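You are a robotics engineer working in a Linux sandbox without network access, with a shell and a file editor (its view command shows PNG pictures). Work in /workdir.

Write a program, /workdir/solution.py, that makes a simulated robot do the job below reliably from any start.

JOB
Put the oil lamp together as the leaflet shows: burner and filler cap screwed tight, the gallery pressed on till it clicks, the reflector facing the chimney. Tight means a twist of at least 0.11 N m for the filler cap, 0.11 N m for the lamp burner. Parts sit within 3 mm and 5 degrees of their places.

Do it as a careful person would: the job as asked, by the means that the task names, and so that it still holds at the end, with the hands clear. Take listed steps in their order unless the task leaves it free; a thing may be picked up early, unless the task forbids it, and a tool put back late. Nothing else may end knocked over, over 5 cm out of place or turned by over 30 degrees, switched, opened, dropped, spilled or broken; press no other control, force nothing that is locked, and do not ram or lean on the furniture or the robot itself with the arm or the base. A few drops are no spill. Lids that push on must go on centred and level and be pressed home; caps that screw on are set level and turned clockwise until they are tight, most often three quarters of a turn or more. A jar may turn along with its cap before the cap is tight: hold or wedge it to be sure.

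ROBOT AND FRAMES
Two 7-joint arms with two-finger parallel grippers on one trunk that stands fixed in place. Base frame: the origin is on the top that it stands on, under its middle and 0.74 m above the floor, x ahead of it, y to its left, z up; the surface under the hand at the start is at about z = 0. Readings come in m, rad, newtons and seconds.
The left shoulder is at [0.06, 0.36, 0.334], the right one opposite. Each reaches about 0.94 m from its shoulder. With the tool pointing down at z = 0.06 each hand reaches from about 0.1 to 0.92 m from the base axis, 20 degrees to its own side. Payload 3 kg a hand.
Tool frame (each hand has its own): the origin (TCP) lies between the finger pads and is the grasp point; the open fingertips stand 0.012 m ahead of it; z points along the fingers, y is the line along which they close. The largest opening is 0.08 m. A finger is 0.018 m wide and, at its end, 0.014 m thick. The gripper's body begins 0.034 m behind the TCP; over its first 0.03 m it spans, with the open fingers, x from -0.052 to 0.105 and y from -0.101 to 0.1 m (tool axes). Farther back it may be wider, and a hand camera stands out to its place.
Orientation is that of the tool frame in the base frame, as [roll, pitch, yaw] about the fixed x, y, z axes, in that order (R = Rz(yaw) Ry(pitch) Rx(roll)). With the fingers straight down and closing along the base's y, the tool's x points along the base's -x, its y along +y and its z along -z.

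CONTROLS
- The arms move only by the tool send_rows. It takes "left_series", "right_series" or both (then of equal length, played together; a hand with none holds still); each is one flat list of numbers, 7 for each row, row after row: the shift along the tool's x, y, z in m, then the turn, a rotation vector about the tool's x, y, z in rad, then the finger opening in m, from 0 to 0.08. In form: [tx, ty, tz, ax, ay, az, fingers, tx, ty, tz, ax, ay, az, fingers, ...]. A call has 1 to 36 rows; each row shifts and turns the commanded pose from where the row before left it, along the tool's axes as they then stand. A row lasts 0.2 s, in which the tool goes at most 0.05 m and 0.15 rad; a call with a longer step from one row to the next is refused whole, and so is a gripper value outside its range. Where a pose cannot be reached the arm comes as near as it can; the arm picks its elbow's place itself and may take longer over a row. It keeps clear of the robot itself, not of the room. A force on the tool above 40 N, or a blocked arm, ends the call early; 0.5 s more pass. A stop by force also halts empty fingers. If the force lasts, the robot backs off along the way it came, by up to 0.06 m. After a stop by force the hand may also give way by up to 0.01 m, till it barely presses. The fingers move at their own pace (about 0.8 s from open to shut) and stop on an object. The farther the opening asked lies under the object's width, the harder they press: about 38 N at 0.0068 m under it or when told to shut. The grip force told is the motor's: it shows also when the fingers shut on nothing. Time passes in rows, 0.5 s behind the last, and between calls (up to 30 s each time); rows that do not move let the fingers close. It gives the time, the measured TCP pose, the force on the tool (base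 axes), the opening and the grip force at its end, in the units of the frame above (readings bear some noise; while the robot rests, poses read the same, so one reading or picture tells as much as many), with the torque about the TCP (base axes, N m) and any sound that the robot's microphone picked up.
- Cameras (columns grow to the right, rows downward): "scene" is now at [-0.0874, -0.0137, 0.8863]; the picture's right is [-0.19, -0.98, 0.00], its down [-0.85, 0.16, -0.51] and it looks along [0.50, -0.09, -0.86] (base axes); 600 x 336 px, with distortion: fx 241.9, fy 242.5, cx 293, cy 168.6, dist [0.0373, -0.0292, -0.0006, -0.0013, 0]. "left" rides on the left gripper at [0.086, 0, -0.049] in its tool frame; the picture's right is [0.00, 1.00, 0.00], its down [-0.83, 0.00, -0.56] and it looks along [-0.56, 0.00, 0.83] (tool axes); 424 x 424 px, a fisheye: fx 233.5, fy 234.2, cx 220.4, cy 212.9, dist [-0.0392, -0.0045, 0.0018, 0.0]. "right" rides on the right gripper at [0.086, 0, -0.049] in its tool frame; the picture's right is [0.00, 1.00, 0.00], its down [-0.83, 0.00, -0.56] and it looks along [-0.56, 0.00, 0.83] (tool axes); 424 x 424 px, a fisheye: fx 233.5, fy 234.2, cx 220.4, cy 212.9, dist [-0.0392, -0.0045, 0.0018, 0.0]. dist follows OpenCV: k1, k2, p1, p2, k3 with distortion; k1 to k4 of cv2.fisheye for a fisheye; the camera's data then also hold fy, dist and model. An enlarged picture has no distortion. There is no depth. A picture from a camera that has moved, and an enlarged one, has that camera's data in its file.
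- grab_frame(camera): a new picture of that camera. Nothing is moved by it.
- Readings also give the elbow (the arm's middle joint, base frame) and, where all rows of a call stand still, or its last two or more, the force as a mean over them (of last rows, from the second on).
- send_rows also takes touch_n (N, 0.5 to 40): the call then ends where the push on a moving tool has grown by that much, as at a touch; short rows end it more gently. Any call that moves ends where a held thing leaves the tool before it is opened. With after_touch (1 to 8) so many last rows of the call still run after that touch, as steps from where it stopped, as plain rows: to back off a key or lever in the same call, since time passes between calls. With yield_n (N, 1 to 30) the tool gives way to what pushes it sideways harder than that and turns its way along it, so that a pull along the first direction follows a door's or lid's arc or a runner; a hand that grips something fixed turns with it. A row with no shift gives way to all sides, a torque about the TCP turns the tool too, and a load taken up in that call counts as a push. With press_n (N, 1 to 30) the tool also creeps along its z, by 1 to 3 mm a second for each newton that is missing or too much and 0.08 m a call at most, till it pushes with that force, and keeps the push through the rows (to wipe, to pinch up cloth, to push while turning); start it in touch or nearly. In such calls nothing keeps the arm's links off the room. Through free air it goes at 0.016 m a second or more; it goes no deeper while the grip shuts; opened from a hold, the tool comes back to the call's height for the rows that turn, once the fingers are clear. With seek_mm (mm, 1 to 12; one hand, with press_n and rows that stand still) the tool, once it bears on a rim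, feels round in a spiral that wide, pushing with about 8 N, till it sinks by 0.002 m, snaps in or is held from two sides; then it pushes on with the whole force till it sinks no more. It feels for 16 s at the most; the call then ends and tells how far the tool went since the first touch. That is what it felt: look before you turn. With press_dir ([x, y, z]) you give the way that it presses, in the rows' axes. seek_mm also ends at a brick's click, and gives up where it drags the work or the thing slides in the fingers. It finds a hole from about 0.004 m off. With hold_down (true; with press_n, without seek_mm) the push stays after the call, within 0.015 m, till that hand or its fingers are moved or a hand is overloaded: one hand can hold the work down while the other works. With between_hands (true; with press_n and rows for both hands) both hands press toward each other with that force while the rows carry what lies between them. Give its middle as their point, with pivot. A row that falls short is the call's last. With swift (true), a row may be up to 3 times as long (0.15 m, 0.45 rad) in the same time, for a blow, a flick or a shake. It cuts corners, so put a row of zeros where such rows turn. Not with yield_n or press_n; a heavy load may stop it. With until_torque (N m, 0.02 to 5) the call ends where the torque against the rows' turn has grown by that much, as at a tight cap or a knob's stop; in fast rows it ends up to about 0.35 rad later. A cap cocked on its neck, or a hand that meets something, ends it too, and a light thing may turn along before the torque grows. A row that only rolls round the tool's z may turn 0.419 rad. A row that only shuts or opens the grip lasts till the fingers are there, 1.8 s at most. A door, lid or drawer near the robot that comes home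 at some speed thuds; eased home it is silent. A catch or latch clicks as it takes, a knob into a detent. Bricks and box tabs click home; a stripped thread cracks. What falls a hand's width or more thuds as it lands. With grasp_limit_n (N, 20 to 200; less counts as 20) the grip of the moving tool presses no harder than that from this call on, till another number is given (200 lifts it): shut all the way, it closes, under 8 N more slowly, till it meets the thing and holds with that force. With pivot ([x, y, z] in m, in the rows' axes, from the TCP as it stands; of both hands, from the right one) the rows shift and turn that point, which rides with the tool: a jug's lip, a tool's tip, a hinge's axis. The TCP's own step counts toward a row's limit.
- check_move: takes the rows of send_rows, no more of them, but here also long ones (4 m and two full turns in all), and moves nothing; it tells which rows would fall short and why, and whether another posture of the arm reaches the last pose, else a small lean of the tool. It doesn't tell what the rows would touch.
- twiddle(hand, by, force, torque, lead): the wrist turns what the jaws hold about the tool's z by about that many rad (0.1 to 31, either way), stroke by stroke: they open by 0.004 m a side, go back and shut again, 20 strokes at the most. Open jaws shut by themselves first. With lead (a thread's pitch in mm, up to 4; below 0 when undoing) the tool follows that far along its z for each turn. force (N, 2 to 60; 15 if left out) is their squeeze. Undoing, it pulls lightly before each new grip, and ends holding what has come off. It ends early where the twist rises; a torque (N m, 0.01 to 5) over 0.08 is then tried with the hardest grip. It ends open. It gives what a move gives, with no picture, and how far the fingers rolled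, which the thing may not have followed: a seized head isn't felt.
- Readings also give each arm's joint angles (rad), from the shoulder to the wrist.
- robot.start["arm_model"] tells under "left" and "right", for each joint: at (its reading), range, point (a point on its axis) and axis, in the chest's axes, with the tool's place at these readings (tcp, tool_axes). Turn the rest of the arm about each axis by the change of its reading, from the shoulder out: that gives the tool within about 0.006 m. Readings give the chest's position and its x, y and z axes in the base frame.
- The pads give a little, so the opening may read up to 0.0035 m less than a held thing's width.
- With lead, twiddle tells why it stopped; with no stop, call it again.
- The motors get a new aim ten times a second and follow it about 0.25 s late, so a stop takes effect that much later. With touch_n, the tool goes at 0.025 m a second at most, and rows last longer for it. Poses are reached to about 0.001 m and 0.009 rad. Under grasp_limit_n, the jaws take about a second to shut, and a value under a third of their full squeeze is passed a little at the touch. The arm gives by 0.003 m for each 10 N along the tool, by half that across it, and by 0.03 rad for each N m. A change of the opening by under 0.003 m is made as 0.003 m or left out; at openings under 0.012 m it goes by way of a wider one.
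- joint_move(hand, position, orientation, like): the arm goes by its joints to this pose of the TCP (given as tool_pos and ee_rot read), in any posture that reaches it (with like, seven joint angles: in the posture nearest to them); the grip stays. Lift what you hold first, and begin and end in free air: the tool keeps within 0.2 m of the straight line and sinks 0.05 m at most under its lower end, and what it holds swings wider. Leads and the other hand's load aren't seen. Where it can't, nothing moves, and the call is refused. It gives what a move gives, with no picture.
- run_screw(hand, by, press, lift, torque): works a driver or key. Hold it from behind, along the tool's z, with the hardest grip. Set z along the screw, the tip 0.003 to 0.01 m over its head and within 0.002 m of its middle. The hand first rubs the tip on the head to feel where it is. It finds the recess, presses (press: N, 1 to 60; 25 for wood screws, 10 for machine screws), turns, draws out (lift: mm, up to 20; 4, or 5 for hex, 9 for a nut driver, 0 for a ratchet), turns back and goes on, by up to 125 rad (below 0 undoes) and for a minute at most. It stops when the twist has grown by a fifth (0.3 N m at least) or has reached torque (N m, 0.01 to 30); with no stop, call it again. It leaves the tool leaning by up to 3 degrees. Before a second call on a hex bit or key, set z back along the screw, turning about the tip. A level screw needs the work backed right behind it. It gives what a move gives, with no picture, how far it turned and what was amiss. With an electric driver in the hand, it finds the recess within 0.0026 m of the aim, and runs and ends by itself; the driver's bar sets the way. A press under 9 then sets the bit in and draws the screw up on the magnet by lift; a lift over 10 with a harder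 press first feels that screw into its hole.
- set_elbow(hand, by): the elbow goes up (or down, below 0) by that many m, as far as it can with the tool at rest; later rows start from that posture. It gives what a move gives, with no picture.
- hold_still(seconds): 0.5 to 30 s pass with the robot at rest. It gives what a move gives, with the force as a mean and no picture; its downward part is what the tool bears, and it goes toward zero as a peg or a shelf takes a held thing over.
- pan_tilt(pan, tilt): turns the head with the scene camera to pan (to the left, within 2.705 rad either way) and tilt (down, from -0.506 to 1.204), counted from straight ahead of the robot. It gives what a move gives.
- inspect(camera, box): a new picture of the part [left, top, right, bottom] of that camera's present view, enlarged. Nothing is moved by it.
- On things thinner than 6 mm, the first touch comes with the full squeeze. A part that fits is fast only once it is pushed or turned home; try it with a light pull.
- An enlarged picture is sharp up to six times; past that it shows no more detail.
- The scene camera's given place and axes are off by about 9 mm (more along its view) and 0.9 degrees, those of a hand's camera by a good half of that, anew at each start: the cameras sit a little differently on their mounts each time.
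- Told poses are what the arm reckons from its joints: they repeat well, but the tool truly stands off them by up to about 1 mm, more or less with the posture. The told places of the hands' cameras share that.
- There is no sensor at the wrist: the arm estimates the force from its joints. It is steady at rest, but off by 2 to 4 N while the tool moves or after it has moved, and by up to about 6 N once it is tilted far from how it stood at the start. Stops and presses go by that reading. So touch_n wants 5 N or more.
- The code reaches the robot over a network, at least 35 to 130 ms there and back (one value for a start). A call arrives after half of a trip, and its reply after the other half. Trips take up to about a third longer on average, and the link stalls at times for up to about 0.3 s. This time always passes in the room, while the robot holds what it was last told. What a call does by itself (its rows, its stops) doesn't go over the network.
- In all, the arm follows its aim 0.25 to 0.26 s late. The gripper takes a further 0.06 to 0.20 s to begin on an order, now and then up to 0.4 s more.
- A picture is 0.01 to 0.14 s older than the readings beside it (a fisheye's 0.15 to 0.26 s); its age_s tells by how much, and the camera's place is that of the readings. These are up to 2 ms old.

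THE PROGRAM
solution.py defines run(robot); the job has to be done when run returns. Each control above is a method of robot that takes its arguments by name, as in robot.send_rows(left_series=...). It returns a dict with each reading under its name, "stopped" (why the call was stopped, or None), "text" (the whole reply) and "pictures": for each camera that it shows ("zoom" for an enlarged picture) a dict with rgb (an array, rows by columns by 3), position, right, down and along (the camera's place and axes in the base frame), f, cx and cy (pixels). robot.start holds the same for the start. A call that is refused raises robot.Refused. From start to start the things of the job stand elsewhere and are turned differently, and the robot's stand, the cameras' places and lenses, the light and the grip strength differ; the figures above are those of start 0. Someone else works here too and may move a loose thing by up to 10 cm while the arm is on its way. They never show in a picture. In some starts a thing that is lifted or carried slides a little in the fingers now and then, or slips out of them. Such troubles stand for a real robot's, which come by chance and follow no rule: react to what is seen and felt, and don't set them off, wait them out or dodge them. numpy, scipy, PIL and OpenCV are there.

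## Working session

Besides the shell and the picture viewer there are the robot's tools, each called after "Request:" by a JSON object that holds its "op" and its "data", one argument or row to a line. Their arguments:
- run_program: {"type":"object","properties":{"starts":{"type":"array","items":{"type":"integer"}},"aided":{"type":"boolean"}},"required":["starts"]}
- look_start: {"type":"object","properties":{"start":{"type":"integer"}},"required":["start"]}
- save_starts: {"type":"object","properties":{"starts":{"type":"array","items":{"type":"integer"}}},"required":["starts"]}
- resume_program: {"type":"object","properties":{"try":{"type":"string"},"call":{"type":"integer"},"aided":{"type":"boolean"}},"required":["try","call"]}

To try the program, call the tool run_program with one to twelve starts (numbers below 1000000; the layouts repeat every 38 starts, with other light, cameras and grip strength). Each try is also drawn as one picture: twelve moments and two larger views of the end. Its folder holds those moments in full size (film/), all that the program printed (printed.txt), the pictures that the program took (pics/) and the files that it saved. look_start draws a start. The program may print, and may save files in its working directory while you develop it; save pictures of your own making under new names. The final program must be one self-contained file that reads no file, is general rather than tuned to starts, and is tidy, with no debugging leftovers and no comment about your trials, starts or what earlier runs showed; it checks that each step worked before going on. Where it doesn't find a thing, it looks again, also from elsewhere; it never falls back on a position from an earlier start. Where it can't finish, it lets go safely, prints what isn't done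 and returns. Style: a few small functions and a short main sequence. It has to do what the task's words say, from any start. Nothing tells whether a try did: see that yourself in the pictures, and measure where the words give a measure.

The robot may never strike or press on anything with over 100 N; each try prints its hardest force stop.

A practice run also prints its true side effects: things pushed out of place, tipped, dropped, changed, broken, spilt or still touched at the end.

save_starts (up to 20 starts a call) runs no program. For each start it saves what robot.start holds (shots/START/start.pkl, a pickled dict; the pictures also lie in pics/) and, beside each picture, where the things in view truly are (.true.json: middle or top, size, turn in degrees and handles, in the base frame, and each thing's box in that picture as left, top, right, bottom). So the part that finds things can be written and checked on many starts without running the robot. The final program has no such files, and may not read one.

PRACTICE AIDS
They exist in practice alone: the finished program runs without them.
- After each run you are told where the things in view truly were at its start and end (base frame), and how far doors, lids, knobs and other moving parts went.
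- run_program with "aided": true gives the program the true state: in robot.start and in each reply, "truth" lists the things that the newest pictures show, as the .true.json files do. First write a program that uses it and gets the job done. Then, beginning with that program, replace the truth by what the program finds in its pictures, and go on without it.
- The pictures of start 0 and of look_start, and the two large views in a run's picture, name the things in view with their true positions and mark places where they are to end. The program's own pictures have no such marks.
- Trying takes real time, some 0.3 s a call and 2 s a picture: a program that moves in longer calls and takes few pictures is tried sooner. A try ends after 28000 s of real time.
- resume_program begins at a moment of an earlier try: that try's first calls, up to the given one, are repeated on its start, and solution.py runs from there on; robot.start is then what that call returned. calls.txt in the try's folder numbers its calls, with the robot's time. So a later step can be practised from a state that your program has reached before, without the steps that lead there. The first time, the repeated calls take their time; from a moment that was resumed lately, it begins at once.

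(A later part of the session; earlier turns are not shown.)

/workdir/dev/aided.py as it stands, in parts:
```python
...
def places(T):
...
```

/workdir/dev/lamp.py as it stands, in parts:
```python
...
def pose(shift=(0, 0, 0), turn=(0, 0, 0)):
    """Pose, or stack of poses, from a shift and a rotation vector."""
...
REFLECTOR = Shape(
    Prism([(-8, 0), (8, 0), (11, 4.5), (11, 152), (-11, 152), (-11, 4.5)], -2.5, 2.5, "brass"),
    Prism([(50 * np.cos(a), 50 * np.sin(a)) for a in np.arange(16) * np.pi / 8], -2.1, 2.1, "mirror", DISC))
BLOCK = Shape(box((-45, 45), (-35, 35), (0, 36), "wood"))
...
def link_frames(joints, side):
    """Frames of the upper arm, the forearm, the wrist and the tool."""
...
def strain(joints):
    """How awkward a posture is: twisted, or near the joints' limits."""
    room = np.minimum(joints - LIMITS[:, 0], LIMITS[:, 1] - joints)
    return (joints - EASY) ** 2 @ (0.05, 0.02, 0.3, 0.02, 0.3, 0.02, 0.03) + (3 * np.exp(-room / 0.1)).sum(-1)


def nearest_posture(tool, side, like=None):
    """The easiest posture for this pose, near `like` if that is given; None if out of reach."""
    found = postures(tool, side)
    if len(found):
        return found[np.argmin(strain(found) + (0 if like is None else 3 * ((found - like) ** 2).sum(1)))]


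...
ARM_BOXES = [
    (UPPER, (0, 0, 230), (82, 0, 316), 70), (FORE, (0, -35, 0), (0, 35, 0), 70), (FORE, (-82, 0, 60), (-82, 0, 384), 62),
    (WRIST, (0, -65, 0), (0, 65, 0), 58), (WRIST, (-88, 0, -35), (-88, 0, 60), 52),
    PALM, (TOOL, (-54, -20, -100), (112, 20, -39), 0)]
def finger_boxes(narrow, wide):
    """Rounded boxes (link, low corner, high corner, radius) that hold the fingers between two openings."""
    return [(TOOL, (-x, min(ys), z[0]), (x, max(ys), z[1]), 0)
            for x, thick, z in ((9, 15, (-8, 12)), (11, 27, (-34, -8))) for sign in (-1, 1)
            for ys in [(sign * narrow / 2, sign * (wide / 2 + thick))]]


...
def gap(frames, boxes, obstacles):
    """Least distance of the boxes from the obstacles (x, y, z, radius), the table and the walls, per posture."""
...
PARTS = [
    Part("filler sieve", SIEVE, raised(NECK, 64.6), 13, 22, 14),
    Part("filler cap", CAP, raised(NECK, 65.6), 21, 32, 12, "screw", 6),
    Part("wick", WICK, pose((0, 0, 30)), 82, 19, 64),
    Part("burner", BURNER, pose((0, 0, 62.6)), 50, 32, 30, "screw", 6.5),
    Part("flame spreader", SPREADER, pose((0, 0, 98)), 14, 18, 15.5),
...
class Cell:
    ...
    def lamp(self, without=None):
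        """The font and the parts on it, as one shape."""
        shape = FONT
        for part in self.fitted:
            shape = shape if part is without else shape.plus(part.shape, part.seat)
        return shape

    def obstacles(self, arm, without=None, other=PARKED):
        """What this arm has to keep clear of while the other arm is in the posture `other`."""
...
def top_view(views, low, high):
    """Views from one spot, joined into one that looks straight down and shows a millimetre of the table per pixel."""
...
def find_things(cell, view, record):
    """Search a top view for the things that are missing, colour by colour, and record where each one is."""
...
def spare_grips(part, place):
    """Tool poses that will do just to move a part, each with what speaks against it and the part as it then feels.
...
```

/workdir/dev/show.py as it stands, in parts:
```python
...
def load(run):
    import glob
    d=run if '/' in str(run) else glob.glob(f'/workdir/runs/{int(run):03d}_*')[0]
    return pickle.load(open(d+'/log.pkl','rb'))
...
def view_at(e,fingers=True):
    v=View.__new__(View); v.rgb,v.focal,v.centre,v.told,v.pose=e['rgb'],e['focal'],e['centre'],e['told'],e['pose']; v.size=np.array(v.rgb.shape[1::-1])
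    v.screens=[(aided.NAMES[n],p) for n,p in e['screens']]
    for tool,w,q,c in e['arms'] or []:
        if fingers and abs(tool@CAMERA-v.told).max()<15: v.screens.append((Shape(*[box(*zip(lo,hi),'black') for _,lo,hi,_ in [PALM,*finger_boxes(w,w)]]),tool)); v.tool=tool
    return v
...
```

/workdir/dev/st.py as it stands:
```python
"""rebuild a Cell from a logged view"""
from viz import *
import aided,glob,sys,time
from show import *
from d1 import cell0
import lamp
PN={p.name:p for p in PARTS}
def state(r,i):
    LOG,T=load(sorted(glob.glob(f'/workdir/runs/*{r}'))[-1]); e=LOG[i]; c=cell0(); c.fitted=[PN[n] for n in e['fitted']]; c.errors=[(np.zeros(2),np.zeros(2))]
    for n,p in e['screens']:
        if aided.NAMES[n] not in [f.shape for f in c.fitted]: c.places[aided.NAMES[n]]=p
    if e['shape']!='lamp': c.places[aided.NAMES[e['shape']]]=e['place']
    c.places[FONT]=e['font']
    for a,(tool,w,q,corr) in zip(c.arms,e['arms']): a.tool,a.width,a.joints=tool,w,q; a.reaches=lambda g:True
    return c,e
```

```bash
cd /workdir/dev; cat > v3.py <<'E'
from u8 import *
for r,i in (('032_start213',244),('032_start217',116)):
    LOG,T=load(glob.glob(f'/workdir/runs/{r}')[0]); e=LOG[i]; v=view_at(e,False)
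    c,_=state(r,i-1); spot=c.places.pop(REFLECTOR)[:3,3]*(1,1,0); c.lost[REFLECTOR]=pose(spot); c.lost[BLOCK]=c.places.pop(BLOCK)
    lamp.found_hook=lambda *a:0
    find_things(c,top_view([v],spot[:2]-260,spot[:2]+260),c.measured); p=c.places[REFLECTOR]; print(r,p[:3,3].round(),p[:3,1],{aided.KEY[s]:q[:2,3].round() for s,q in c.places.items()})
    for pen,tool,var in spare_grips(PARTS[-1],p):
        out=[]
        for a in c.arms:
            q=nearest_posture(tool,a.side); f=finger_boxes(*[var.width+var.room]*2)
            if q is None: out.append(None); continue
            F=link_frames(q[None],a.side); o=c.obstacles(a); out.append((round(strain(q),1),gap(F,f,o).round(1),np.array([gap(F,[b],o)[0] for b in ARM_BOXES]).round()))
        print(round(pen,1),tool[:3,3].round(),tool[:3,2],round(var.width),out)
E
python3 v3.py | sed 's/np.float64//g;s/array//g'
```

```text
032_start213 [ 375. -322.   43.] [-0.18 -0.09  0.98] {'post': ([0., 0.]), 'lamp leaflet': ([ 673., -191.]), 'lamp parts rack': ([317.,  82.]), 'glass chimney': ([ 224., -283.]), 'chimney gallery': ([ 223., -130.]), 'filler sieve': ([558.,  10.]), 'filler cap': ([530., 480.]), 'lamp burner': ([433., 215.]), 'flame spreader': ([ 527., -494.]), 'oil lamp font': ([ 392., -143.]), 'slotted block': ([ 392., -311.]), 'lamp reflector': ([ 375., -322.])}
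0.0 [ 318. -351.   30.] [-0. -0. -1.] 22 [((0.1), ([6.]), ([50., 50., 37.,  7., 47.,  0., 24.])), ((1.6), ([6.]), ([50., 50., 50., 50., 47.,  0., 24.]))]
2.8 [ 318. -351.   44.] [-0. -0. -1.] 22 [((0.1), ([6.]), ([50., 50., 48., -0., 50.,  0., 38.])), ((1.9), ([6.]), ([50., 50., 50., 50., 50.,  0., 38.]))]
0.0 [ 318. -351.   30.] [-0.35 -0.18 -0.92] 22 [((0.1), ([6.]), ([50., 50., 50., 46., 50.,  4.,  0.])), ((0.9), ([6.]), ([50., 50., 50., 50., 50.,  4.,  0.]))]
2.8 [ 323. -348.   43.] [-0.35 -0.18 -0.92] 22 [((0.1), ([6.]), ([50., 50., 50., 50., 50., 13.,  1.])), ((0.9), ([6.]), ([50., 50., 50., 50., 50., 13.,  1.]))]
0.0 [ 318. -351.   30.] [ 0.35  0.18 -0.92] 22 [((0.1), ([6.]), ([ 50.,  32.,  -5., -29.,  12.,   0.,  25.])), ((3.0), ([6.]), ([50., 50., 50., 43., 32.,  0., 25.]))]
2.8 [ 314. -353.   43.] [ 0.35  0.18 -0.92] 22 [((0.1), ([6.]), ([ 50.,  39., -12., -38.,   4.,   0.,  39.])), ((3.1), ([6.]), ([50., 50., 50., 50., 35.,  0., 39.]))]
0.0 [ 318. -351.   30.] [ 0.5   0.26 -0.83] 22 [((0.2), ([6.]), ([ 44.,  15., -26., -43.,  -2.,   0.,  13.])), ((4.0), ([6.]), ([50., 50., 50., 48., 23.,  0., 13.]))]
2.8 [ 311. -354.   42.] [ 0.5   0.26 -0.83] 22 [((0.2), ([6.]), ([ 43.,  13., -37., -55.,  -9.,   0.,  25.])), ((4.6), ([6.]), ([50., 50., 50., 50., 18.,  0., 25.]))]
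0.0 [ 318. -351.   30.] [ 0.61  0.31 -0.72] 22 [((0.3), ([6.]), ([ 32.,   7., -39., -64.,  -8.,   0.,   3.])), ((4.2), ([6.]), ([50., 50., 50., 50.,  5.,  0.,  3.]))]
2.8 [ 310. -355.   41.] [ 0.61  0.31 -0.72] 22 [((0.3), ([6.]), ([ 32.,   5., -51., -72., -14.,   0.,  15.])), ((4.6), ([6.]), ([50., 50., 50., 50.,  0.,  0., 15.]))]
0.0 [ 318. -351.   30.] [ 0.  0. -1.] 22 [((0.3), ([6.]), ([50., 50., 34., -0., 47.,  0., 25.])), ((1.6), ([6.]), ([50., 50., 33., 29., 47.,  0., 25.]))]
2.8 [ 318. -351.   44.] [ 0.  0. -1.] 22 [((0.3), ([6.]), ([50., 50., 37., -7., 50.,  0., 39.])), ((2.0), ([6.]), ([50., 50., 50., 50., 50.,  0., 39.]))]
0.0 [ 318. -351.   30.] [ 0.35  0.18 -0.92] 22 [((0.6), ([6.]), ([ -3.,  -9., -18., -40.,  12.,   0.,  18.])), ((3.1), ([6.]), ([50., 50., 50., 42., 32.,  0., 18.]))]
2.8 [ 314. -353.   43.] [ 0.35  0.18 -0.92] 22 [((0.6), ([6.]), ([ -4., -11., -28., -52.,   4.,   0.,  32.])), ((3.2), ([6.]), ([50., 50., 50., 50., 35.,  0., 32.]))]
0.0 [ 318. -351.   30.] [-0.35 -0.18 -0.92] 22 [((0.2), ([6.]), ([50., 50., 50., 47., 50.,  4.,  0.])), ((0.7), ([6.]), ([50., 50., 50., 50., 50.,  4.,  0.]))]
2.8 [ 323. -348.   43.] [-0.35 -0.18 -0.92] 22 [((0.2), ([6.]), ([50., 50., 50., 50., 50., 13., 14.])), ((0.6), ([6.]), ([50., 50., 50., 50., 50., 13., 14.]))]
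0.0 [ 318. -351.   30.] [-0.5  -0.26 -0.83] 22 [((0.2), ([6.]), ([50., 50., 50., 21., 50.,  2.,  0.])), ((0.2), ([6.]), ([50., 50., 50., 50., 50.,  2.,  0.]))]
2.8 [ 325. -347.   42.] [-0.5  -0.26 -0.83] 22 [((0.2), ([6.]), ([50., 50., 50., 30., 50.,  8.,  5.])), ((0.2), ([6.]), ([50., 50., 50., 50., 50.,  8.,  5.]))]
2.2 [ 318. -351.   30.] [-0.61 -0.31 -0.72] 22 [((0.3), ([6.]), ([50., 50., 50.,  3., 47.,  0.,  0.])), ((0.1), ([6.]), ([50., 50., 50., 50., 47.,  0.,  0.]))]
5.0 [ 327. -346.   41.] [-0.61 -0.31 -0.72] 22 [((0.3), ([6.]), ([50., 50., 50., 12., 50.,  1.,  0.])), ((0.1), ([6.]), ([50., 50., 50., 50., 50.,  1.,  0.]))]
032_start217 [ 328. -333.    7.] [0. 0. 1.] {'post': ([0., 0.]), 'lamp leaflet': ([ 585., -151.]), 'oil lamp font': ([222., -94.]), 'lamp parts rack': ([331., 184.]), 'glass chimney': ([ 214., -407.]), 'chimney gallery': ([ 192., -290.]), 'slotted block': ([ 364., -355.]), 'lamp reflector': ([ 328., -333.])}
0.0 [ 299. -391.   14.] [-0. -0. -1.] 22 [((0.1), ([1.1]), ([ 50.,  50.,  29., -10.,  15.,   0.,  15.])), ((1.6), ([1.1]), ([50., 50., 50., 50., 15.,  0., 15.]))]
0.0 [ 301. -387.   16.] [-0.17 -0.35 -0.92] 22 [((0.1), ([0.]), ([50., 50., 50., 31., 50.,  0.,  0.])), ((1.5), ([0.]), ([50., 50., 50., 40., 50.,  0.,  0.]))]
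2.8 [ 302. -386.   20.] [-0.17 -0.35 -0.92] 22 [((0.1), ([0.]), ([50., 50., 50., 30., 50.,  2.,  0.])), ((1.6), ([0.]), ([50., 50., 50., 43., 50.,  2.,  0.]))]
0.0 [ 297. -395.   16.] [ 0.17  0.35 -0.92] 22 [None, ((1.9), ([1.5]), ([50., 50., 50., 38., -2.,  0., 15.]))]
2.8 [ 297. -396.   20.] [ 0.17  0.35 -0.92] 22 [None, ((2.0), ([3.7]), ([50., 50., 50., 40., -2.,  0., 15.]))]
0.0 [ 296. -397.   16.] [ 0.25  0.51 -0.83] 22 [None, ((2.0), ([1.5]), ([50., 50., 38., 29.,  7.,  0., 10.]))]
2.8 [ 296. -398.   18.] [ 0.25  0.51 -0.83] 22 [None, ((2.0), ([2.9]), ([50., 50., 40., 31.,  7.,  0., 12.]))]
0.0 [ 295. -399.   16.] [ 0.31  0.62 -0.72] 22 [None, ((1.8), ([1.5]), ([50., 50., 36., 22., 17.,  0.,  3.]))]
2.8 [ 295. -400.   17.] [ 0.31  0.62 -0.72] 22 [None, ((1.8), ([1.9]), ([50., 50., 36., 23., 17.,  0.,  3.]))]
0.0 [ 299. -391.   14.] [ 0.  0. -1.] 22 [((4.5), ([1.1]), ([50., 50., 50., 12., 15.,  0., 15.])), ((1.6), ([1.1]), ([50., 50., 49., 28., 15.,  0., 15.]))]
0.0 [ 297. -395.   16.] [ 0.17  0.35 -0.92] 22 [None, ((2.0), ([1.5]), ([50., 50., 48., 33., -2.,  0.,  5.]))]
2.8 [ 297. -396.   20.] [ 0.17  0.35 -0.92] 22 [None, ((2.0), ([3.7]), ([50., 50., 50., 35., -2.,  0.,  9.]))]
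0.0 [ 301. -387.   16.] [-0.17 -0.35 -0.92] 22 [((0.7), ([0.]), ([50., 40., 44.,  7., 50.,  0.,  0.])), ((1.3), ([0.]), ([50., 50., 50., 39., 50.,  0.,  0.]))]
2.8 [ 302. -386.   20.] [-0.17 -0.35 -0.92] 22 [((0.7), ([0.]), ([50., 41., 44.,  6., 50.,  2.,  0.])), ((1.3), ([0.]), ([50., 50., 50., 43., 50.,  2.,  0.]))]
0.0 [ 302. -385.   16.] [-0.25 -0.51 -0.83] 22 [((0.4), ([0.]), ([50., 50., 50., 35., 50.,  0.,  0.])), ((0.8), ([0.]), ([50., 50., 50., 50., 50.,  0.,  0.]))]
2.8 [ 303. -384.   18.] [-0.25 -0.51 -0.83] 22 [((0.4), ([0.]), ([50., 50., 50., 35., 50.,  0.,  0.])), ((0.8), ([0.]), ([50., 50., 50., 50., 50.,  0.,  0.]))]
0.0 [ 303. -383.   16.] [-0.31 -0.62 -0.72] 22 [((0.4), ([0.]), ([50., 50., 50., 19., 37.,  0.,  0.])), ((0.5), ([0.]), ([50., 50., 50., 50., 37.,  0.,  0.]))]
2.8 [ 303. -382.   17.] [-0.31 -0.62 -0.72] 22 [((0.4), ([0.]), ([50., 50., 50., 20., 38.,  0.,  0.])), ((0.5), ([0.]), ([50., 50., 50., 50., 38.,  0.,  0.]))]
```

```bash
cd /workdir/dev; cat d1.py | head -40; cat t7.py; cp stress.py ../solution.py; (nohup python3 d1.py "range(38)" > d1d.txt 2>&1 &)
```

```text
from viz import *
import aided,glob,time,sys
from show import *
import lamp
class R:
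    class Refused(Exception): pass
runs=sorted(glob.glob('/workdir/runs/02[1-9]*start*/log.pkl') and [p[:-8] for p in glob.glob('/workdir/runs/02[14-9]*/log.pkl')+glob.glob('/workdir/runs/03*/log.pkl')]+glob.glob('/workdir/runs/020*')+glob.glob('/workdir/runs/017*'))
def cell0():
    r=R(); r.start=pickle.load(open('/workdir/shots/0/start.pkl','rb')); return Cell(r)
if __name__=='__main__':
  ims=[]
  for k in eval(sys.argv[1]):
    r=runs[k]; LOG,T=load(r); V=[view_at(e,False) for e in LOG if e['tag'] in('A','tile','scene','Ascene')][:13]
    if not V: continue
    v=top_view(V,np.array([-40,-700]),np.array([1250,700])); W=aided.places(T or __import__('truth').truth(int(r.split('start')[1])%38)); c=cell0(); out=[]; t=time.time()
    def hook(view,sh,p,merit,free):
        if not free: return
        e='?' if sh not in W else f"{norm((p-W[sh])[:2,3]):.0f}"
        if sh in W and sh not in ROUND: a=(heading(p)-heading(W[sh])); m=np.pi*(1+(sh in(FONT,REFLECTOR))); e+=f"/{np.degrees((a+m/2)%m-m/2):.0f}d"
        if p[2,2]<.9: e+='L'
        out.append(f"{aided.KEY[sh].split()[-1][:4]} {e} {merit:.2f}"+(f"({aided.STATE['other']:.2f})" if merit<1 and sh in HOLDERS else ''))
    lamp.found_hook=hook; find_things(c,v,c.sighted); print(k,r[-3:],[aided.KEY[s] for s in c.missing()],' | '.join(out),round(time.time()-t),flush=True)
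    if len(sys.argv)>2:
        m=colour_masks(v.rgb); im=v.rgb//3
        for col,cc in dict(red=(255,0,0),brass=(255,255,0),wood=(200,120,60),steel=(200,200,200),glass=(0,120,255)).items(): im[m[col]>0]=cc
        v.screens=[]; ims+=[cv2.resize(x,None,fx=.6,fy=.6,interpolation=cv2.INTER_AREA) for x in (overlay(v,list(c.places.items()),1),im)]
  if ims: mont(ims,cols=2)
"""offline planner check"""
import aided,truth,sys,time,pickle
from aided import *
class R:
    class Refused(Exception): pass
for s in eval(sys.argv[1]):
    r=R(); r.start=pickle.load(open(f'/workdir/shots/{s}/start.pkl','rb')); c=Cell(r); W=places(truth.truth(s)); t=time.time()
    for sh,p in W.items(): c.sighted(sh,p)
    c.measured(FONT,W[FONT]); out=[]
    for p in PARTS:
        if p.shape in c.places:
            try:
                w,puts=next(grip_options(c,p)); a=w.arm; put=puts[0]; out.append(f"{a.name[0]}{np.arccos(min(1,-w.tool[2,2])):.1f}{'s'*int(w.lift[:2].any())}/{w.cost:.1f}/{put.cost:.1f}"); a.tool=put.tool
            except StopIteration: out.append('FAIL '+p.name)
        c.places.pop(p.shape,0); c.sightings.pop(p.shape,0); c.fitted.append(p)
        if p.fastening=='screw':
            try: w,arc=choose_arc(c,p); out.append(f"[{w.arm.name[0]}{arc:.1f}]")
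            except Trouble: out.append('FAILARC')
    print(s,*out,round(time.time()-t),flush=True)
```

Request:
{"op": "run_program", "data": {
  "starts": [221,222,223,224,225,226],
  "aided": true
}}

```text
start 221: the program ran to its end; ended at 1484 s after 745 calls; force stops 0; side effects: none; picture: runs/033_start221/film.png
truly, at the start (base frame, m): oil lamp font middle [0.269, -0.086, 0.056], turned -63.0 degrees; filler sieve middle [0.584, 0.228, 0.011], turned -96.0 degrees; round wick middle [0.393, 0.217, 0.045], turned -85.0 degrees; flame spreader middle [0.198, 0.14, 0.014], turned -122.0 degrees; glass chimney middle [0.077, -0.161, 0.075], turned 131.0 degrees; lamp reflector middle [0.33, -0.376, 0.097], turned -69.0 degrees; filler cap middle [0.263, 0.072, 0.013], turned 35.0 degrees; lamp burner middle [0.518, 0.231, 0.022], turned -94.0 degrees; chimney gallery middle [0.367, -0.258, 0.013], turned -92.0 degrees; lamp leaflet middle [0.64, -0.044, 0.133], turned -97.0 degrees; lamp parts rack middle [0.399, 0.147, 0.008], turned -85.0 degrees; slotted block middle [0.333, -0.375, 0.018], turned -69.0 degrees
truly, at the end (base frame, m): oil lamp font middle [0.271, -0.085, 0.056], turned -64.0 degrees; filler sieve middle [0.657, 0.188, 0.011], turned -143.0 degrees; round wick middle [0.268, -0.097, 0.071], turned -116.0 degrees; flame spreader middle [0.268, -0.097, 0.112], turned 136.0 degrees; glass chimney middle [0.268, -0.098, 0.169], turned -29.0 degrees; lamp reflector middle [0.341, -0.062, 0.11], turned -64.0 degrees; filler cap middle [0.294, -0.149, 0.079], turned -40.0 degrees; lamp burner middle [0.269, -0.097, 0.085], turned -87.0 degrees; chimney gallery middle [0.269, -0.097, 0.102], turned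 -74.0 degrees
filler sieve: there is no clear way to grip it
filler sieve: there is no clear way to grip it
filler sieve: there is no clear way to grip it
filler sieve: there is no clear way to grip it
filler sieve: there is no clear way to grip it
FAILED: filler sieve
real 5003 cpu 674 calls 745

start 222: the program ran to its end; ended at 959 s after 573 calls; force stops 0; side effects: none; picture: runs/033_start222/film.png
truly, at the start (base frame, m): oil lamp font middle [0.352, -0.063, 0.056], turned 51.0 degrees; filler sieve middle [0.465, 0.195, 0.011], turned 51.0 degrees; round wick middle [0.325, 0.304, 0.045], turned -77.0 degrees; flame spreader middle [0.214, 0.283, 0.014], turned -22.0 degrees; glass chimney middle [0.298, -0.256, 0.075], turned -37.0 degrees; lamp reflector middle [0.42, -0.326, 0.097], turned -90.0 degrees; filler cap middle [0.126, 0.237, 0.013], turned 99.0 degrees; lamp burner middle [0.156, 0.101, 0.022], turned 23.0 degrees; chimney gallery middle [0.178, 0.013, 0.013], turned 94.0 degrees; lamp leaflet middle [0.674, -0.098, 0.133], turned -94.0 degrees; lamp parts rack middle [0.341, 0.236, 0.008], turned -77.0 degrees; slotted block middle [0.424, -0.326, 0.018], turned -90.0 degrees
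truly, at the end (base frame, m): oil lamp font middle [0.352, -0.063, 0.056], turned 51.0 degrees; filler sieve middle [0.4, -0.014, 0.076], turned 34.0 degrees; round wick middle [0.363, -0.06, 0.071], turned -1.0 degrees; flame spreader middle [0.364, -0.06, 0.112], turned 59.0 degrees; glass chimney middle [0.363, -0.06, 0.169], turned 15.0 degrees; lamp reflector middle [0.3, -0.007, 0.111], turned 54.0 degrees; filler cap middle [0.148, 0.255, 0.016], turned 170.0 degrees; lamp burner middle [0.364, -0.06, 0.085], turned -128.0 degrees; chimney gallery middle [0.364, -0.06, 0.102], turned -32.0 degrees
filler cap: the fingers missed it
filler cap: it is not as it was seen
filler cap: it is not as it was seen
filler cap: it is not as it was seen
filler cap: the fingers missed it
FAILED: filler cap
real 3332 cpu 307 calls 573

start 223: the program ran to its end; ended at 1131 s after 653 calls; force stops 0; side effects: none; picture: runs/033_start223/film.png
truly, at the start (base frame, m): oil lamp font middle [0.305, -0.124, 0.056], turned -105.0 degrees; filler sieve middle [0.31, 0.057, 0.011], turned -3.0 degrees; round wick middle [0.367, 0.294, 0.045], turned -92.0 degrees; flame spreader middle [0.438, 0.035, 0.014], turned -90.0 degrees; glass chimney middle [0.264, -0.487, 0.075], turned 82.0 degrees; lamp reflector middle [0.36, -0.304, 0.097], turned -102.0 degrees; filler cap middle [0.176, 0.023, 0.013], turned 96.0 degrees; lamp burner middle [0.143, 0.214, 0.022], turned -146.0 degrees; chimney gallery middle [0.472, -0.251, 0.013], turned 92.0 degrees; lamp leaflet middle [0.644, -0.157, 0.133], turned -87.0 degrees; slotted block middle [0.364, -0.304, 0.018], turned -102.0 degrees; lamp parts rack middle [0.365, 0.224, 0.008], turned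 -92.0 degrees
truly, at the end (base frame, m): oil lamp font middle [0.305, -0.124, 0.056], turned -105.0 degrees; filler sieve middle [0.28, -0.187, 0.076], turned 11.0 degrees; round wick middle [0.295, -0.132, 0.071], turned -120.0 degrees; flame spreader middle [0.295, -0.132, 0.112], turned -143.0 degrees; glass chimney middle [0.296, -0.131, 0.169], turned 159.0 degrees; lamp reflector middle [0.375, -0.153, 0.111], turned -106.0 degrees; filler cap middle [0.28, -0.188, 0.079], turned 67.0 degrees; lamp burner middle [0.295, -0.132, 0.085], turned 122.0 degrees; chimney gallery middle [0.295, -0.132, 0.102], turned 5.0 degrees
real 4153 cpu 362 calls 653

start 224: the program ran to its end; ended at 1990 s after 1037 calls; force stops 0; side effects: none; picture: runs/033_start224/film.png
truly, at the start (base frame, m): oil lamp font middle [0.368, -0.011, 0.056], turned -116.0 degrees; filler sieve middle [0.083, 0.192, 0.011], turned -87.0 degrees; round wick middle [0.346, 0.301, 0.045], turned -115.0 degrees; flame spreader middle [0.427, 0.304, 0.014], turned 46.0 degrees; glass chimney middle [0.232, -0.35, 0.075], turned 51.0 degrees; lamp reflector middle [0.385, -0.255, 0.097], turned -116.0 degrees; filler cap middle [0.16, -0.125, 0.013], turned 12.0 degrees; lamp burner middle [0.121, 0.093, 0.022], turned -10.0 degrees; chimney gallery middle [0.143, -0.224, 0.013], turned 66.0 degrees; lamp leaflet middle [0.648, -0.004, 0.133], turned -80.0 degrees; slotted block middle [0.387, -0.256, 0.018], turned -116.0 degrees; lamp parts rack middle [0.316, 0.238, 0.008], turned -115.0 degrees
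truly, at the end (base frame, m): oil lamp font middle [0.368, -0.011, 0.056], turned -117.0 degrees; round wick middle [0.335, 0.299, 0.045], turned -125.0 degrees; flame spreader middle [0.357, -0.017, 0.112], turned -19.0 degrees; glass chimney middle [0.357, -0.016, 0.169], turned 55.0 degrees; lamp reflector middle [0.498, -0.11, 0.005], turned -177.0 degrees; filler cap middle [0.331, -0.068, 0.079], turned 39.0 degrees; lamp burner middle [0.357, -0.016, 0.085], turned -101.0 degrees; chimney gallery middle [0.357, -0.016, 0.102], turned 114.0 degrees
wick: it is not as it was seen
wick: it is not as it was seen
wick: it is not as it was seen
wick: it is not as it was seen
wick: it is not as it was seen
FAILED: wick
reflector: it is not on the lamp
reflector: there is no clear way to grip it
reflector: there is no clear way to grip it
reflector: there is no clear way to grip it
reflector: there is no clear way to grip it
FAILED: reflector
real 6266 cpu 769 calls 1037

start 225: the program ran to its end; ended at 1186 s after 668 calls; force stops 0; side effects: none; picture: runs/033_start225/film.png
truly, at the start (base frame, m): oil lamp font middle [0.388, -0.007, 0.056], turned 109.0 degrees; filler sieve middle [0.322, 0.184, 0.011], turned -86.0 degrees; round wick middle [0.37, 0.4, 0.045], turned -90.0 degrees; flame spreader middle [0.213, 0.161, 0.014], turned 149.0 degrees; glass chimney middle [0.162, -0.092, 0.075], turned 48.0 degrees; lamp reflector middle [0.392, -0.207, 0.097], turned -77.0 degrees; filler cap middle [0.106, 0.1, 0.013], turned 74.0 degrees; lamp burner middle [0.475, 0.315, 0.022], turned 102.0 degrees; chimney gallery middle [0.221, -0.295, 0.013], turned 126.0 degrees; lamp leaflet middle [0.657, 0.001, 0.133], turned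 -103.0 degrees; slotted block middle [0.395, -0.206, 0.018], turned -77.0 degrees; lamp parts rack middle [0.37, 0.33, 0.008], turned -90.0 degrees
truly, at the end (base frame, m): oil lamp font middle [0.386, -0.005, 0.056], turned 112.0 degrees; round wick middle [0.388, 0.007, 0.071], turned 173.0 degrees; flame spreader middle [0.388, 0.006, 0.112], turned 8.0 degrees; glass chimney middle [0.388, 0.007, 0.169], turned 78.0 degrees; lamp reflector middle [0.312, -0.025, 0.111], turned 113.0 degrees; filler cap middle [0.366, 0.06, 0.079], turned 69.0 degrees; lamp burner middle [0.388, 0.006, 0.085], turned 86.0 degrees; chimney gallery middle [0.388, 0.006, 0.102], turned -151.0 degrees
flame spreader: it is not as it was seen
real 4263 cpu 433 calls 668

start 226: the program ran to its end; ended at 1740 s after 844 calls; force stops 0; side effects: none; picture: runs/033_start226/film.png
truly, at the start (base frame, m): oil lamp font middle [0.196, 0.099, 0.056], turned 106.0 degrees; filler sieve middle [0.503, 0.316, 0.011], turned 53.0 degrees; round wick middle [0.367, 0.294, 0.045], turned -79.0 degrees; flame spreader middle [0.319, -0.144, 0.014], turned -102.0 degrees; glass chimney middle [0.252, -0.366, 0.075], turned -164.0 degrees; lamp reflector middle [0.315, -0.229, 0.097], turned -65.0 degrees; filler cap middle [0.325, 0.382, 0.013], turned 158.0 degrees; lamp burner middle [0.182, 0.352, 0.022], turned 8.0 degrees; chimney gallery middle [0.284, -0.067, 0.013], turned -33.0 degrees; lamp leaflet middle [0.645, -0.072, 0.133], turned -81.0 degrees; slotted block middle [0.318, -0.228, 0.018], turned -65.0 degrees; lamp parts rack middle [0.38, 0.226, 0.008], turned -79.0 degrees
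truly, at the end (base frame, m): oil lamp font middle [0.196, 0.099, 0.056], turned 106.0 degrees; filler sieve middle [0.184, 0.165, 0.076], turned -96.0 degrees; round wick middle [0.2, 0.11, 0.071], turned -74.0 degrees; glass chimney middle [0.199, 0.11, 0.169], turned 148.0 degrees; lamp reflector middle [0.079, 0.059, 0.005], turned -152.0 degrees; filler cap middle [0.184, 0.166, 0.079], turned -124.0 degrees; lamp burner middle [0.2, 0.11, 0.085], turned -4.0 degrees; chimney gallery middle [0.2, 0.11, 0.102], turned 121.0 degrees
filler cap: it is not as it was seen
reflector: it does not go in as it was held
reflector: it is not on the lamp
reflector: there is no clear way to grip it
reflector: there is no clear way to grip it
reflector: there is no clear way to grip it
FAILED: reflector
real 5898 cpu 661 calls 844
```

```bash
cd /workdir; cut -c1-230 dev/d1d.txt | awk '{print $1,$2,$3,$4,$5,$6}' | grep -v '\[\]' ; grep -v '^  \(wide\|near\|held\|in \|over\|down\|turn\|twid\|@\|fitted\)' runs/033_start221/out.txt | cut -c1-200 | head -70
```

```text
5 t62 ['filler sieve'] leaf 20/1d
8 100 ['filler sieve'] leaf 20/-1d
23 133 ['filler sieve'] leaf 14/1d
25 138 ['filler sieve'] leaf 17/0d
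  locate ['lamp leaflet', 'oil lamp font', 'slotted block', 'lamp reflector', 'lamp parts rack', 'round wick', 'glass chimney', 'lamp burner', 'chimney gallery', 'filler cap', 'filler sieve', 'flame s
  found glass chimney [  84.33 -150.69   -0.01] 1.0 1.48
  found filler sieve [595.91 242.5    0.  ] 1.0 1.33
cal [ 0.01  1.06  1.12  2.21 -1.54 -6.87] [  269.03   -98.38    -0.       0.       0.   -1093.55] [0.78, 0.81, 0.82, 0.86]
cal [ 1.28  4.96 -2.92  1.36  1.25  0.67] [  268.36   -98.03    -0.01     0.       0.   -1097.24] [0.77, 0.85, 0.84, 0.84]
filler sieve left cost 1.06 tilt 0.0 0.0 22 22 [ 0.  0. 60.] [ 0.3   0.41 -0.05  2.24  0.04  0.5  -0.31] 98.2
  loose [584.43 227.89  -0.11   0.     0.     0.  ] [-4.59 -2.16] 0.79 T[584.0, 228.0, 11.0, 0.0]
  grip 20.6
filler sieve: DROP
  locate ['filler sieve'] [591.11 224.03   0.  ] 116.3
  ! MOVED 72 filler sieve [0.584, 0.228, 0.011] [0.657, 0.188, 0.011] -96.0 -143.0
  found filler sieve [658.01 191.76  -0.  ] 1.0 1.78
    route 680 [0, np.int32(122), np.int32(1)] 4.2 [50.  5.]
    route 286 [0, np.int32(29), np.int32(1)] 5.7 [5. 5.]
  examine [0.79, 0.78, 0.76] [ 0.  0. -1.] [657.76 188.1   10.98] T[657.0, 188.0, 11.0, 0.0]
filler sieve: there is no clear way to grip it
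  locate ['filler sieve'] [657.83 188.1    0.  ] 137.9
    route 73 [0, np.int32(1)] 3.3 [ 4. 23.]
  found filler sieve [655.23 188.98  -0.  ] 1.0 1.67
    route 258 [0, np.int32(1)] 3.1 [22.  7.]
    route 90 [0, np.int32(1)] 4.3 [6. 7.]
    route 238 [0, np.int32(29), np.int32(1)] 5.2 [6. 6.]
  examine [0.78, 0.79, 0.76] [ 0.  0. -1.] [657.81 187.91  10.94] T[657.0, 188.0, 11.0, 0.0]
filler sieve: there is no clear way to grip it
  locate ['filler sieve'] [657.91 187.91   0.  ] 179.5
  found filler sieve [655.3  188.59  -0.  ] 1.0 1.68
    route 250 [0, np.int32(1)] 3.1 [23.  6.]
    route 243 [0, np.int32(41), np.int32(1)] 5.2 [6. 6.]
  examine [0.78, 0.78, 0.76] [ 0.  0. -1.] [657.89 187.94  10.95] T[657.0, 188.0, 11.0, 0.0]
filler sieve: there is no clear way to grip it
  locate ['filler sieve'] [657.97 187.96   0.  ] 220.2
    route 61 [0, np.int32(1)] 2.9 [ 6. 22.]
  found filler sieve [655.4  189.03  -0.  ] 1.0 1.7
    route 243 [0, np.int32(1)] 3.1 [23.  6.]
    route 240 [0, np.int32(41), np.int32(1)] 5.2 [6. 6.]
  examine [0.77, 0.77, 0.76] [ 0.  0. -1.] [657.29 188.17  10.93] T[657.0, 188.0, 11.0, 0.0]
filler sieve: there is no clear way to grip it
  locate ['filler sieve'] [657.85 188.04   0.  ] 261.8
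  found filler sieve [655.44 188.95  -0.  ] 1.0 1.63
    route 257 [0, np.int32(1)] 3.2 [23.  6.]
    route 238 [0, np.int32(29), np.int32(1)] 5.1 [7. 6.]
  examine [0.78, 0.78, 0.77] [ 0.  0. -1.] [657.77 188.12  10.96] T[657.0, 188.0, 11.0, 0.0]
filler sieve: there is no clear way to grip it
FAILED: filler sieve
filler cap left cost 0.66 tilt 0.0 0.0 22 32 [ 0.  0. 60.] [ 0.72  0.05  0.22  2.86 -0.04  0.23 -0.46] 304.8
  loose [264.35  71.67  -0.27   0.     0.     0.  ] [-0.32 -0.48] 0.86 T[263.0, 72.0, 13.0, 0.0]
  grip 31.2
filler cap: DROP
  locate ['filler cap', 'filler sieve'] [263.59  77.44   0.  ] 349.3
  found filler cap [257.69 140.43  -0.01] 1.0 1.87
  examine [0.85, 0.81, 0.78] [ 0.  0. -1.] [258.03 139.38  12.99] T[263.0, 72.0, 13.0, 0.0]
filler cap left cost 1.84 tilt 0.76 2.38 12 32 [ 0.  0. 60.] [0.66 0.26 0.09 2.52 0.15 1.11 0.11] 369.1
  loose [ 257.7   139.24   25.85    0.   3141.59    0.  ] [ 0.39 -0.14] 0.85 T[263.0, 72.0, 13.0, 0.0]
  grip 31.2
  put [469.5  363.44  23.37] [-0.89 -0.33 -0.31] 3.72
  locate ['filler cap', 'filler sieve'] [469.5  363.44   0.  ] 429.5
  found filler cap [465.65 366.05   0.  ] 1.0 1.65
  found filler sieve [657.58 189.86  22.  ] -1.0 1.43
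    route 255 [0, np.int32(76), np.int32(1)] 4.1 [50.  5.]
    route 276 [0, np.int32(41), np.int32(1)] 5.7 [5. 5.]
  examine [0.78, 0.79, 0.76] [ 0.  0. -1.] [657.86 187.99  10.97] T[657.0, 188.0, 11.0, 0.0]
  examine [0.68, 0.84, 0.73] [-0.95 -0.33  0.  ] [464.88 363.65  15.38] T[464.0, 364.0, 16.0, 0.0]
filler cap right cost 0.71 tilt 0.32 1.25 22 32 [ 0.  0. 60.] [ 1.18  1.13 -0.14  1.02 -0.15  0.78  0.91] 531.5
  loose [  477.82   368.43    15.38  2047.02   333.02 -2047.02] [-0.   -0.68] 0.76 T[464.0, 364.0, 16.0, 0.0]
  grip 31.0
  arc left 4.2 [ 1.14  0.33  0.    2.19 -0.    0.62  1.31] 577.2
  ! 331 743.3 None the twist at the wrist rose to the torque asked for [ 0.97  0.44  0.16  2.18 -0.13  0.53  1.24] [ 296.  -149.    90.1] [-0.4  0.9 -0.8]
wick left cost 0.45 tilt 0.0 0.0 22 19 [ 0.  0. 82.] [ 0.4  -0.22  0.    2.83 -0.    0.52 -0.57] 749.5
  loose [  393.8    217.27     3.98     3.6      5.31 -1497.92] [-1.22 -0.73] 0.87 T[393.0, 217.0, 45.0, 4.0]
  grip 19.2
```

```bash
cd /workdir; grep -v '^  \(wide\|near\|held\|in \|over\|down\|turn\|twid\|@\|fitted\)' runs/033_start222/out.txt | cut -c1-200 | head -70
```

```text
  locate ['lamp leaflet', 'oil lamp font', 'slotted block', 'lamp reflector', 'lamp parts rack', 'round wick', 'glass chimney', 'lamp burner', 'chimney gallery', 'filler cap', 'filler sieve', 'flame s
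  found filler sieve [450.69 193.54  -0.  ] 1.0 1.47
cal [ 2.92  0.84  3.47  8.    2.98 -7.04] [363.36 -60.34   0.01   0.     0.   898.9 ] [0.89, 0.86, 0.86, 0.82]
cal [ 2.97 -2.6   8.76  2.22  5.87 -7.07] [363.65 -60.15   0.03   0.     0.   898.18] [0.87, 0.84, 0.84, 0.82]
filler sieve right cost 0.06 tilt 0.0 0.0 22 22 [ 0.  0. 60.] [ 0.89  0.73  0.05  1.65 -0.05  0.76 -0.6 ] 84.5
  loose [465.27 193.69  -0.1    0.     0.     0.  ] [1.24 1.15] 0.7 T[465.0, 195.0, 11.0, 0.0]
  grip 20.5
  impossible right 0.71 [-0.21  0.21 -0.96] [ 0.  0. 60.] [ 0.98  0.55  0.44  2.15  0.09  0.33 -1.09]
filler cap right cost 0.73 tilt 0.3 0.3 22 32 [ 0.  0. 60.] [ 1.02  0.54  0.41  2.17  0.09  0.28 -0.95] 126.2
  REFUSED right [ 1.02  0.54  0.41  2.17  0.09  0.28 -0.95] [128.74 235.71  86.12]
  REFUSED right [ 1.02  0.54  0.41  2.17  0.09  0.28 -0.95] [128.74 235.71  86.12]
  REFUSED right [ 1.02  0.54  0.41  2.17  0.09  0.28 -0.95] [128.74 235.71  86.12]
  REFUSED right [ 1.02  0.54  0.41  2.17  0.09  0.28 -0.95] [128.74 235.71  86.12]
  loose [125.88 237.16  -0.09   0.     0.     0.  ] [-2.32  0.74] 0.85 T[126.0, 237.0, 13.0, 0.0]
  grip 54.6
filler cap: the fingers missed it
  locate ['filler cap'] [125.88 237.16  -0.  ] 144.8
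  found filler cap [126.99 236.02  -0.01] 1.0 1.8
  impossible right 4.01 [-0.26  0.15 -0.96] [ 0.  0. 60.] [ 0.98  0.56  0.44  2.1   0.14  0.44 -1.39]
filler cap right cost 1.94 tilt 0.8 0.8 22 32 [ 0.  0. 60.] [ 0.37  0.97  1.05  2.31  0.36 -0.25  1.64] 172.0
  loose [126.66 236.85  -0.05   0.     0.     0.  ] [-0.34  0.83] 0.8 T[126.0, 237.0, 13.0, 0.0]
  grip 30.7
filler cap: DROP
  locate ['filler cap'] [121.98 244.94   0.  ] 197.9
  found filler cap [151.27 255.17  -0.  ] 1.0 1.69
  impossible right 3.85 [-0.27  0.11 -0.96] [ 0.  0. 60.] [ 0.99  0.61  0.4   1.98  0.14  0.55 -1.55]
  impossible right 3.87 [-0.04  0.29 -0.96] [ 0.  0. 60.] [ 1.22  0.54  0.19  2.14  0.    0.18 -0.33]
  impossible right 3.89 [-0.26  0.15 -0.96] [ 0.  0. 60.] [ 0.99  0.6   0.4   2.01  0.14  0.49 -1.42]
  impossible right 4.26 [-0.23  0.18 -0.96] [ 0.  0. 60.] [ 1.    0.59  0.4   2.04  0.14  0.43 -1.29]
  impossible left 4.58 [-0.29  0.08 -0.96] [ 0.  0. 60.] [ 1.15  0.23 -0.64  2.84 -2.66 -0.46 -0.23]
  impossible right 4.56 [-0.08  0.29 -0.96] [ 0.  0. 60.] [ 1.16  0.55  0.25  2.13  0.04  0.21 -0.52]
  impossible left 4.7 [-0.29  0.04 -0.96] [ 0.  0. 60.] [ 0.99  0.21 -0.53  2.85 -2.66 -0.44 -0.14]
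  impossible left 4.74 [-0.27  0.11 -0.96] [ 0.  0. 60.] [ 1.29  0.25 -0.74  2.83 -2.66 -0.47 -0.32]
filler cap left cost 2.77 tilt 0.8 0.8 22 32 [ 0.  0. 60.] [ 0.55 -0.06  0.46  2.99 -0.12  1.   -0.07] 226.9
  loose [153.02 250.28  -0.01   0.     0.     0.  ] [ 1.75 -4.89] 0.54 T[148.0, 255.0, 16.0, -2.0]
filler cap: it is not as it was seen
  locate ['filler cap'] [151.27 255.17  -0.  ] 239.9
  found filler cap [153.96 254.33   0.  ] 1.0 1.71
  impossible right 3.53 [-0.27  0.11 -0.96] [ 0.  0. 60.] [ 0.99  0.61  0.4   1.98  0.14  0.55 -1.55]
  impossible right 3.68 [-0.26  0.15 -0.96] [ 0.  0. 60.] [ 0.98  0.6   0.4   2.01  0.14  0.49 -1.43]
  impossible right 3.71 [-0.29  0.08 -0.96] [ 0.  0. 60.] [ 1.    0.62  0.38  1.95  0.14  0.61 -1.68]
  impossible right 4.09 [-0.04  0.29 -0.96] [ 0.  0. 60.] [ 1.21  0.54  0.19  2.14 -0.    0.18 -0.34]
  impossible right 4.23 [-0.23  0.18 -0.96] [ 0.  0. 60.] [ 0.99  0.59  0.4   2.04  0.14  0.44 -1.29]
filler cap left cost 4.47 tilt 0.3 0.3 22 32 [ 0.  0. 60.] [ 1.05  0.22 -0.59  2.85 -2.64 -0.45 -0.18] 256.8
  REFUSED left [ 1.05  0.22 -0.59  2.85 -2.64 -0.45 -0.18] [154.84 254.21  86.12]
  REFUSED left [ 1.05  0.22 -0.59  2.85 -2.64 -0.45 -0.18] [154.84 254.21  86.12]
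  REFUSED left [ 1.05  0.22 -0.59  2.85 -2.64 -0.45 -0.18] [154.84 254.21  86.12]
  loose [130.74 254.91  -0.03   0.     0.     0.  ] [-23.22   0.58] 0.41 T[148.0, 255.0, 16.0, -2.0]
filler cap: it is not as it was seen
  locate ['filler cap'] [153.96 254.33   0.  ] 276.5
  found filler cap [154.12 254.16  -0.  ] 1.0 1.71
  impossible right 3.5 [-0.27  0.11 -0.96] [ 0.  0. 60.] [ 0.99  0.61  0.4   1.98  0.14  0.55 -1.55]
  impossible right 3.66 [-0.29  0.08 -0.96] [ 0.  0. 60.] [ 1.    0.62  0.38  1.95  0.14  0.61 -1.68]
  impossible right 3.67 [-0.26  0.15 -0.96] [ 0.  0. 60.] [ 0.98  0.6   0.4   2.01  0.14  0.49 -1.43]
  impossible right 4.13 [-0.04  0.29 -0.96] [ 0.  0. 60.] [ 1.21  0.54  0.19  2.14 -0.    0.18 -0.34]
  impossible right 4.23 [-0.23  0.18 -0.96] [ 0.  0. 60.] [ 0.99  0.59  0.4   2.04  0.14  0.44 -1.29]
  impossible left 4.46 [-0.29  0.04 -0.96] [ 0.  0. 60.] [ 1.05  0.22 -0.59  2.85 -2.64 -0.45 -0.18]
  impossible left 4.61 [-0.29  0.08 -0.96] [ 0.  0. 60.] [ 1.15  0.23 -0.65  2.83 -2.66 -0.46 -0.23]
  impossible left 4.76 [-0.27  0.11 -0.96] [ 0.  0. 60.] [ 1.29  0.26 -0.74  2.82 -2.66 -0.48 -0.32]
  impossible right 4.69 [-0.11  0.27 -0.96] [ 0.  0. 60.] [ 1.11  0.55  0.29  2.12  0.09  0.24 -0.7 ]
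filler cap left cost 2.7 tilt 0.8 0.8 22 32 [ 0.  0. 60.] [ 0.42 -0.05  0.58  2.98 -0.12  1.   -0.07] 294.9
  loose [148.39 251.69  -0.01   0.     0.     0.  ] [-5.73 -2.47] 0.41 T[148.0, 255.0, 16.0, -2.0]
filler cap: it is not as it was seen
  locate ['filler cap'] [154.12 254.16  -0.  ] 309.4
  found filler cap [153.89 254.43   0.  ] 1.0 1.71
  impossible right 3.54 [-0.27  0.11 -0.96] [ 0.  0. 60.] [ 0.99  0.61  0.4   1.98  0.14  0.55 -1.55]
  impossible right 3.69 [-0.26  0.15 -0.96] [ 0.  0. 60.] [ 0.98  0.6   0.4   2.01  0.14  0.49 -1.43]
  impossible right 3.73 [-0.29  0.08 -0.96] [ 0.  0. 60.] [ 1.    0.62  0.38  1.95  0.14  0.61 -1.68]
  impossible right 4.08 [-0.04  0.29 -0.96] [ 0.  0. 60.] [ 1.22  0.54  0.19  2.14 -0.    0.18 -0.34]
  impossible right 4.23 [-0.23  0.18 -0.96] [ 0.  0. 60.] [ 0.99  0.59  0.4   2.04  0.14  0.44 -1.29]
```

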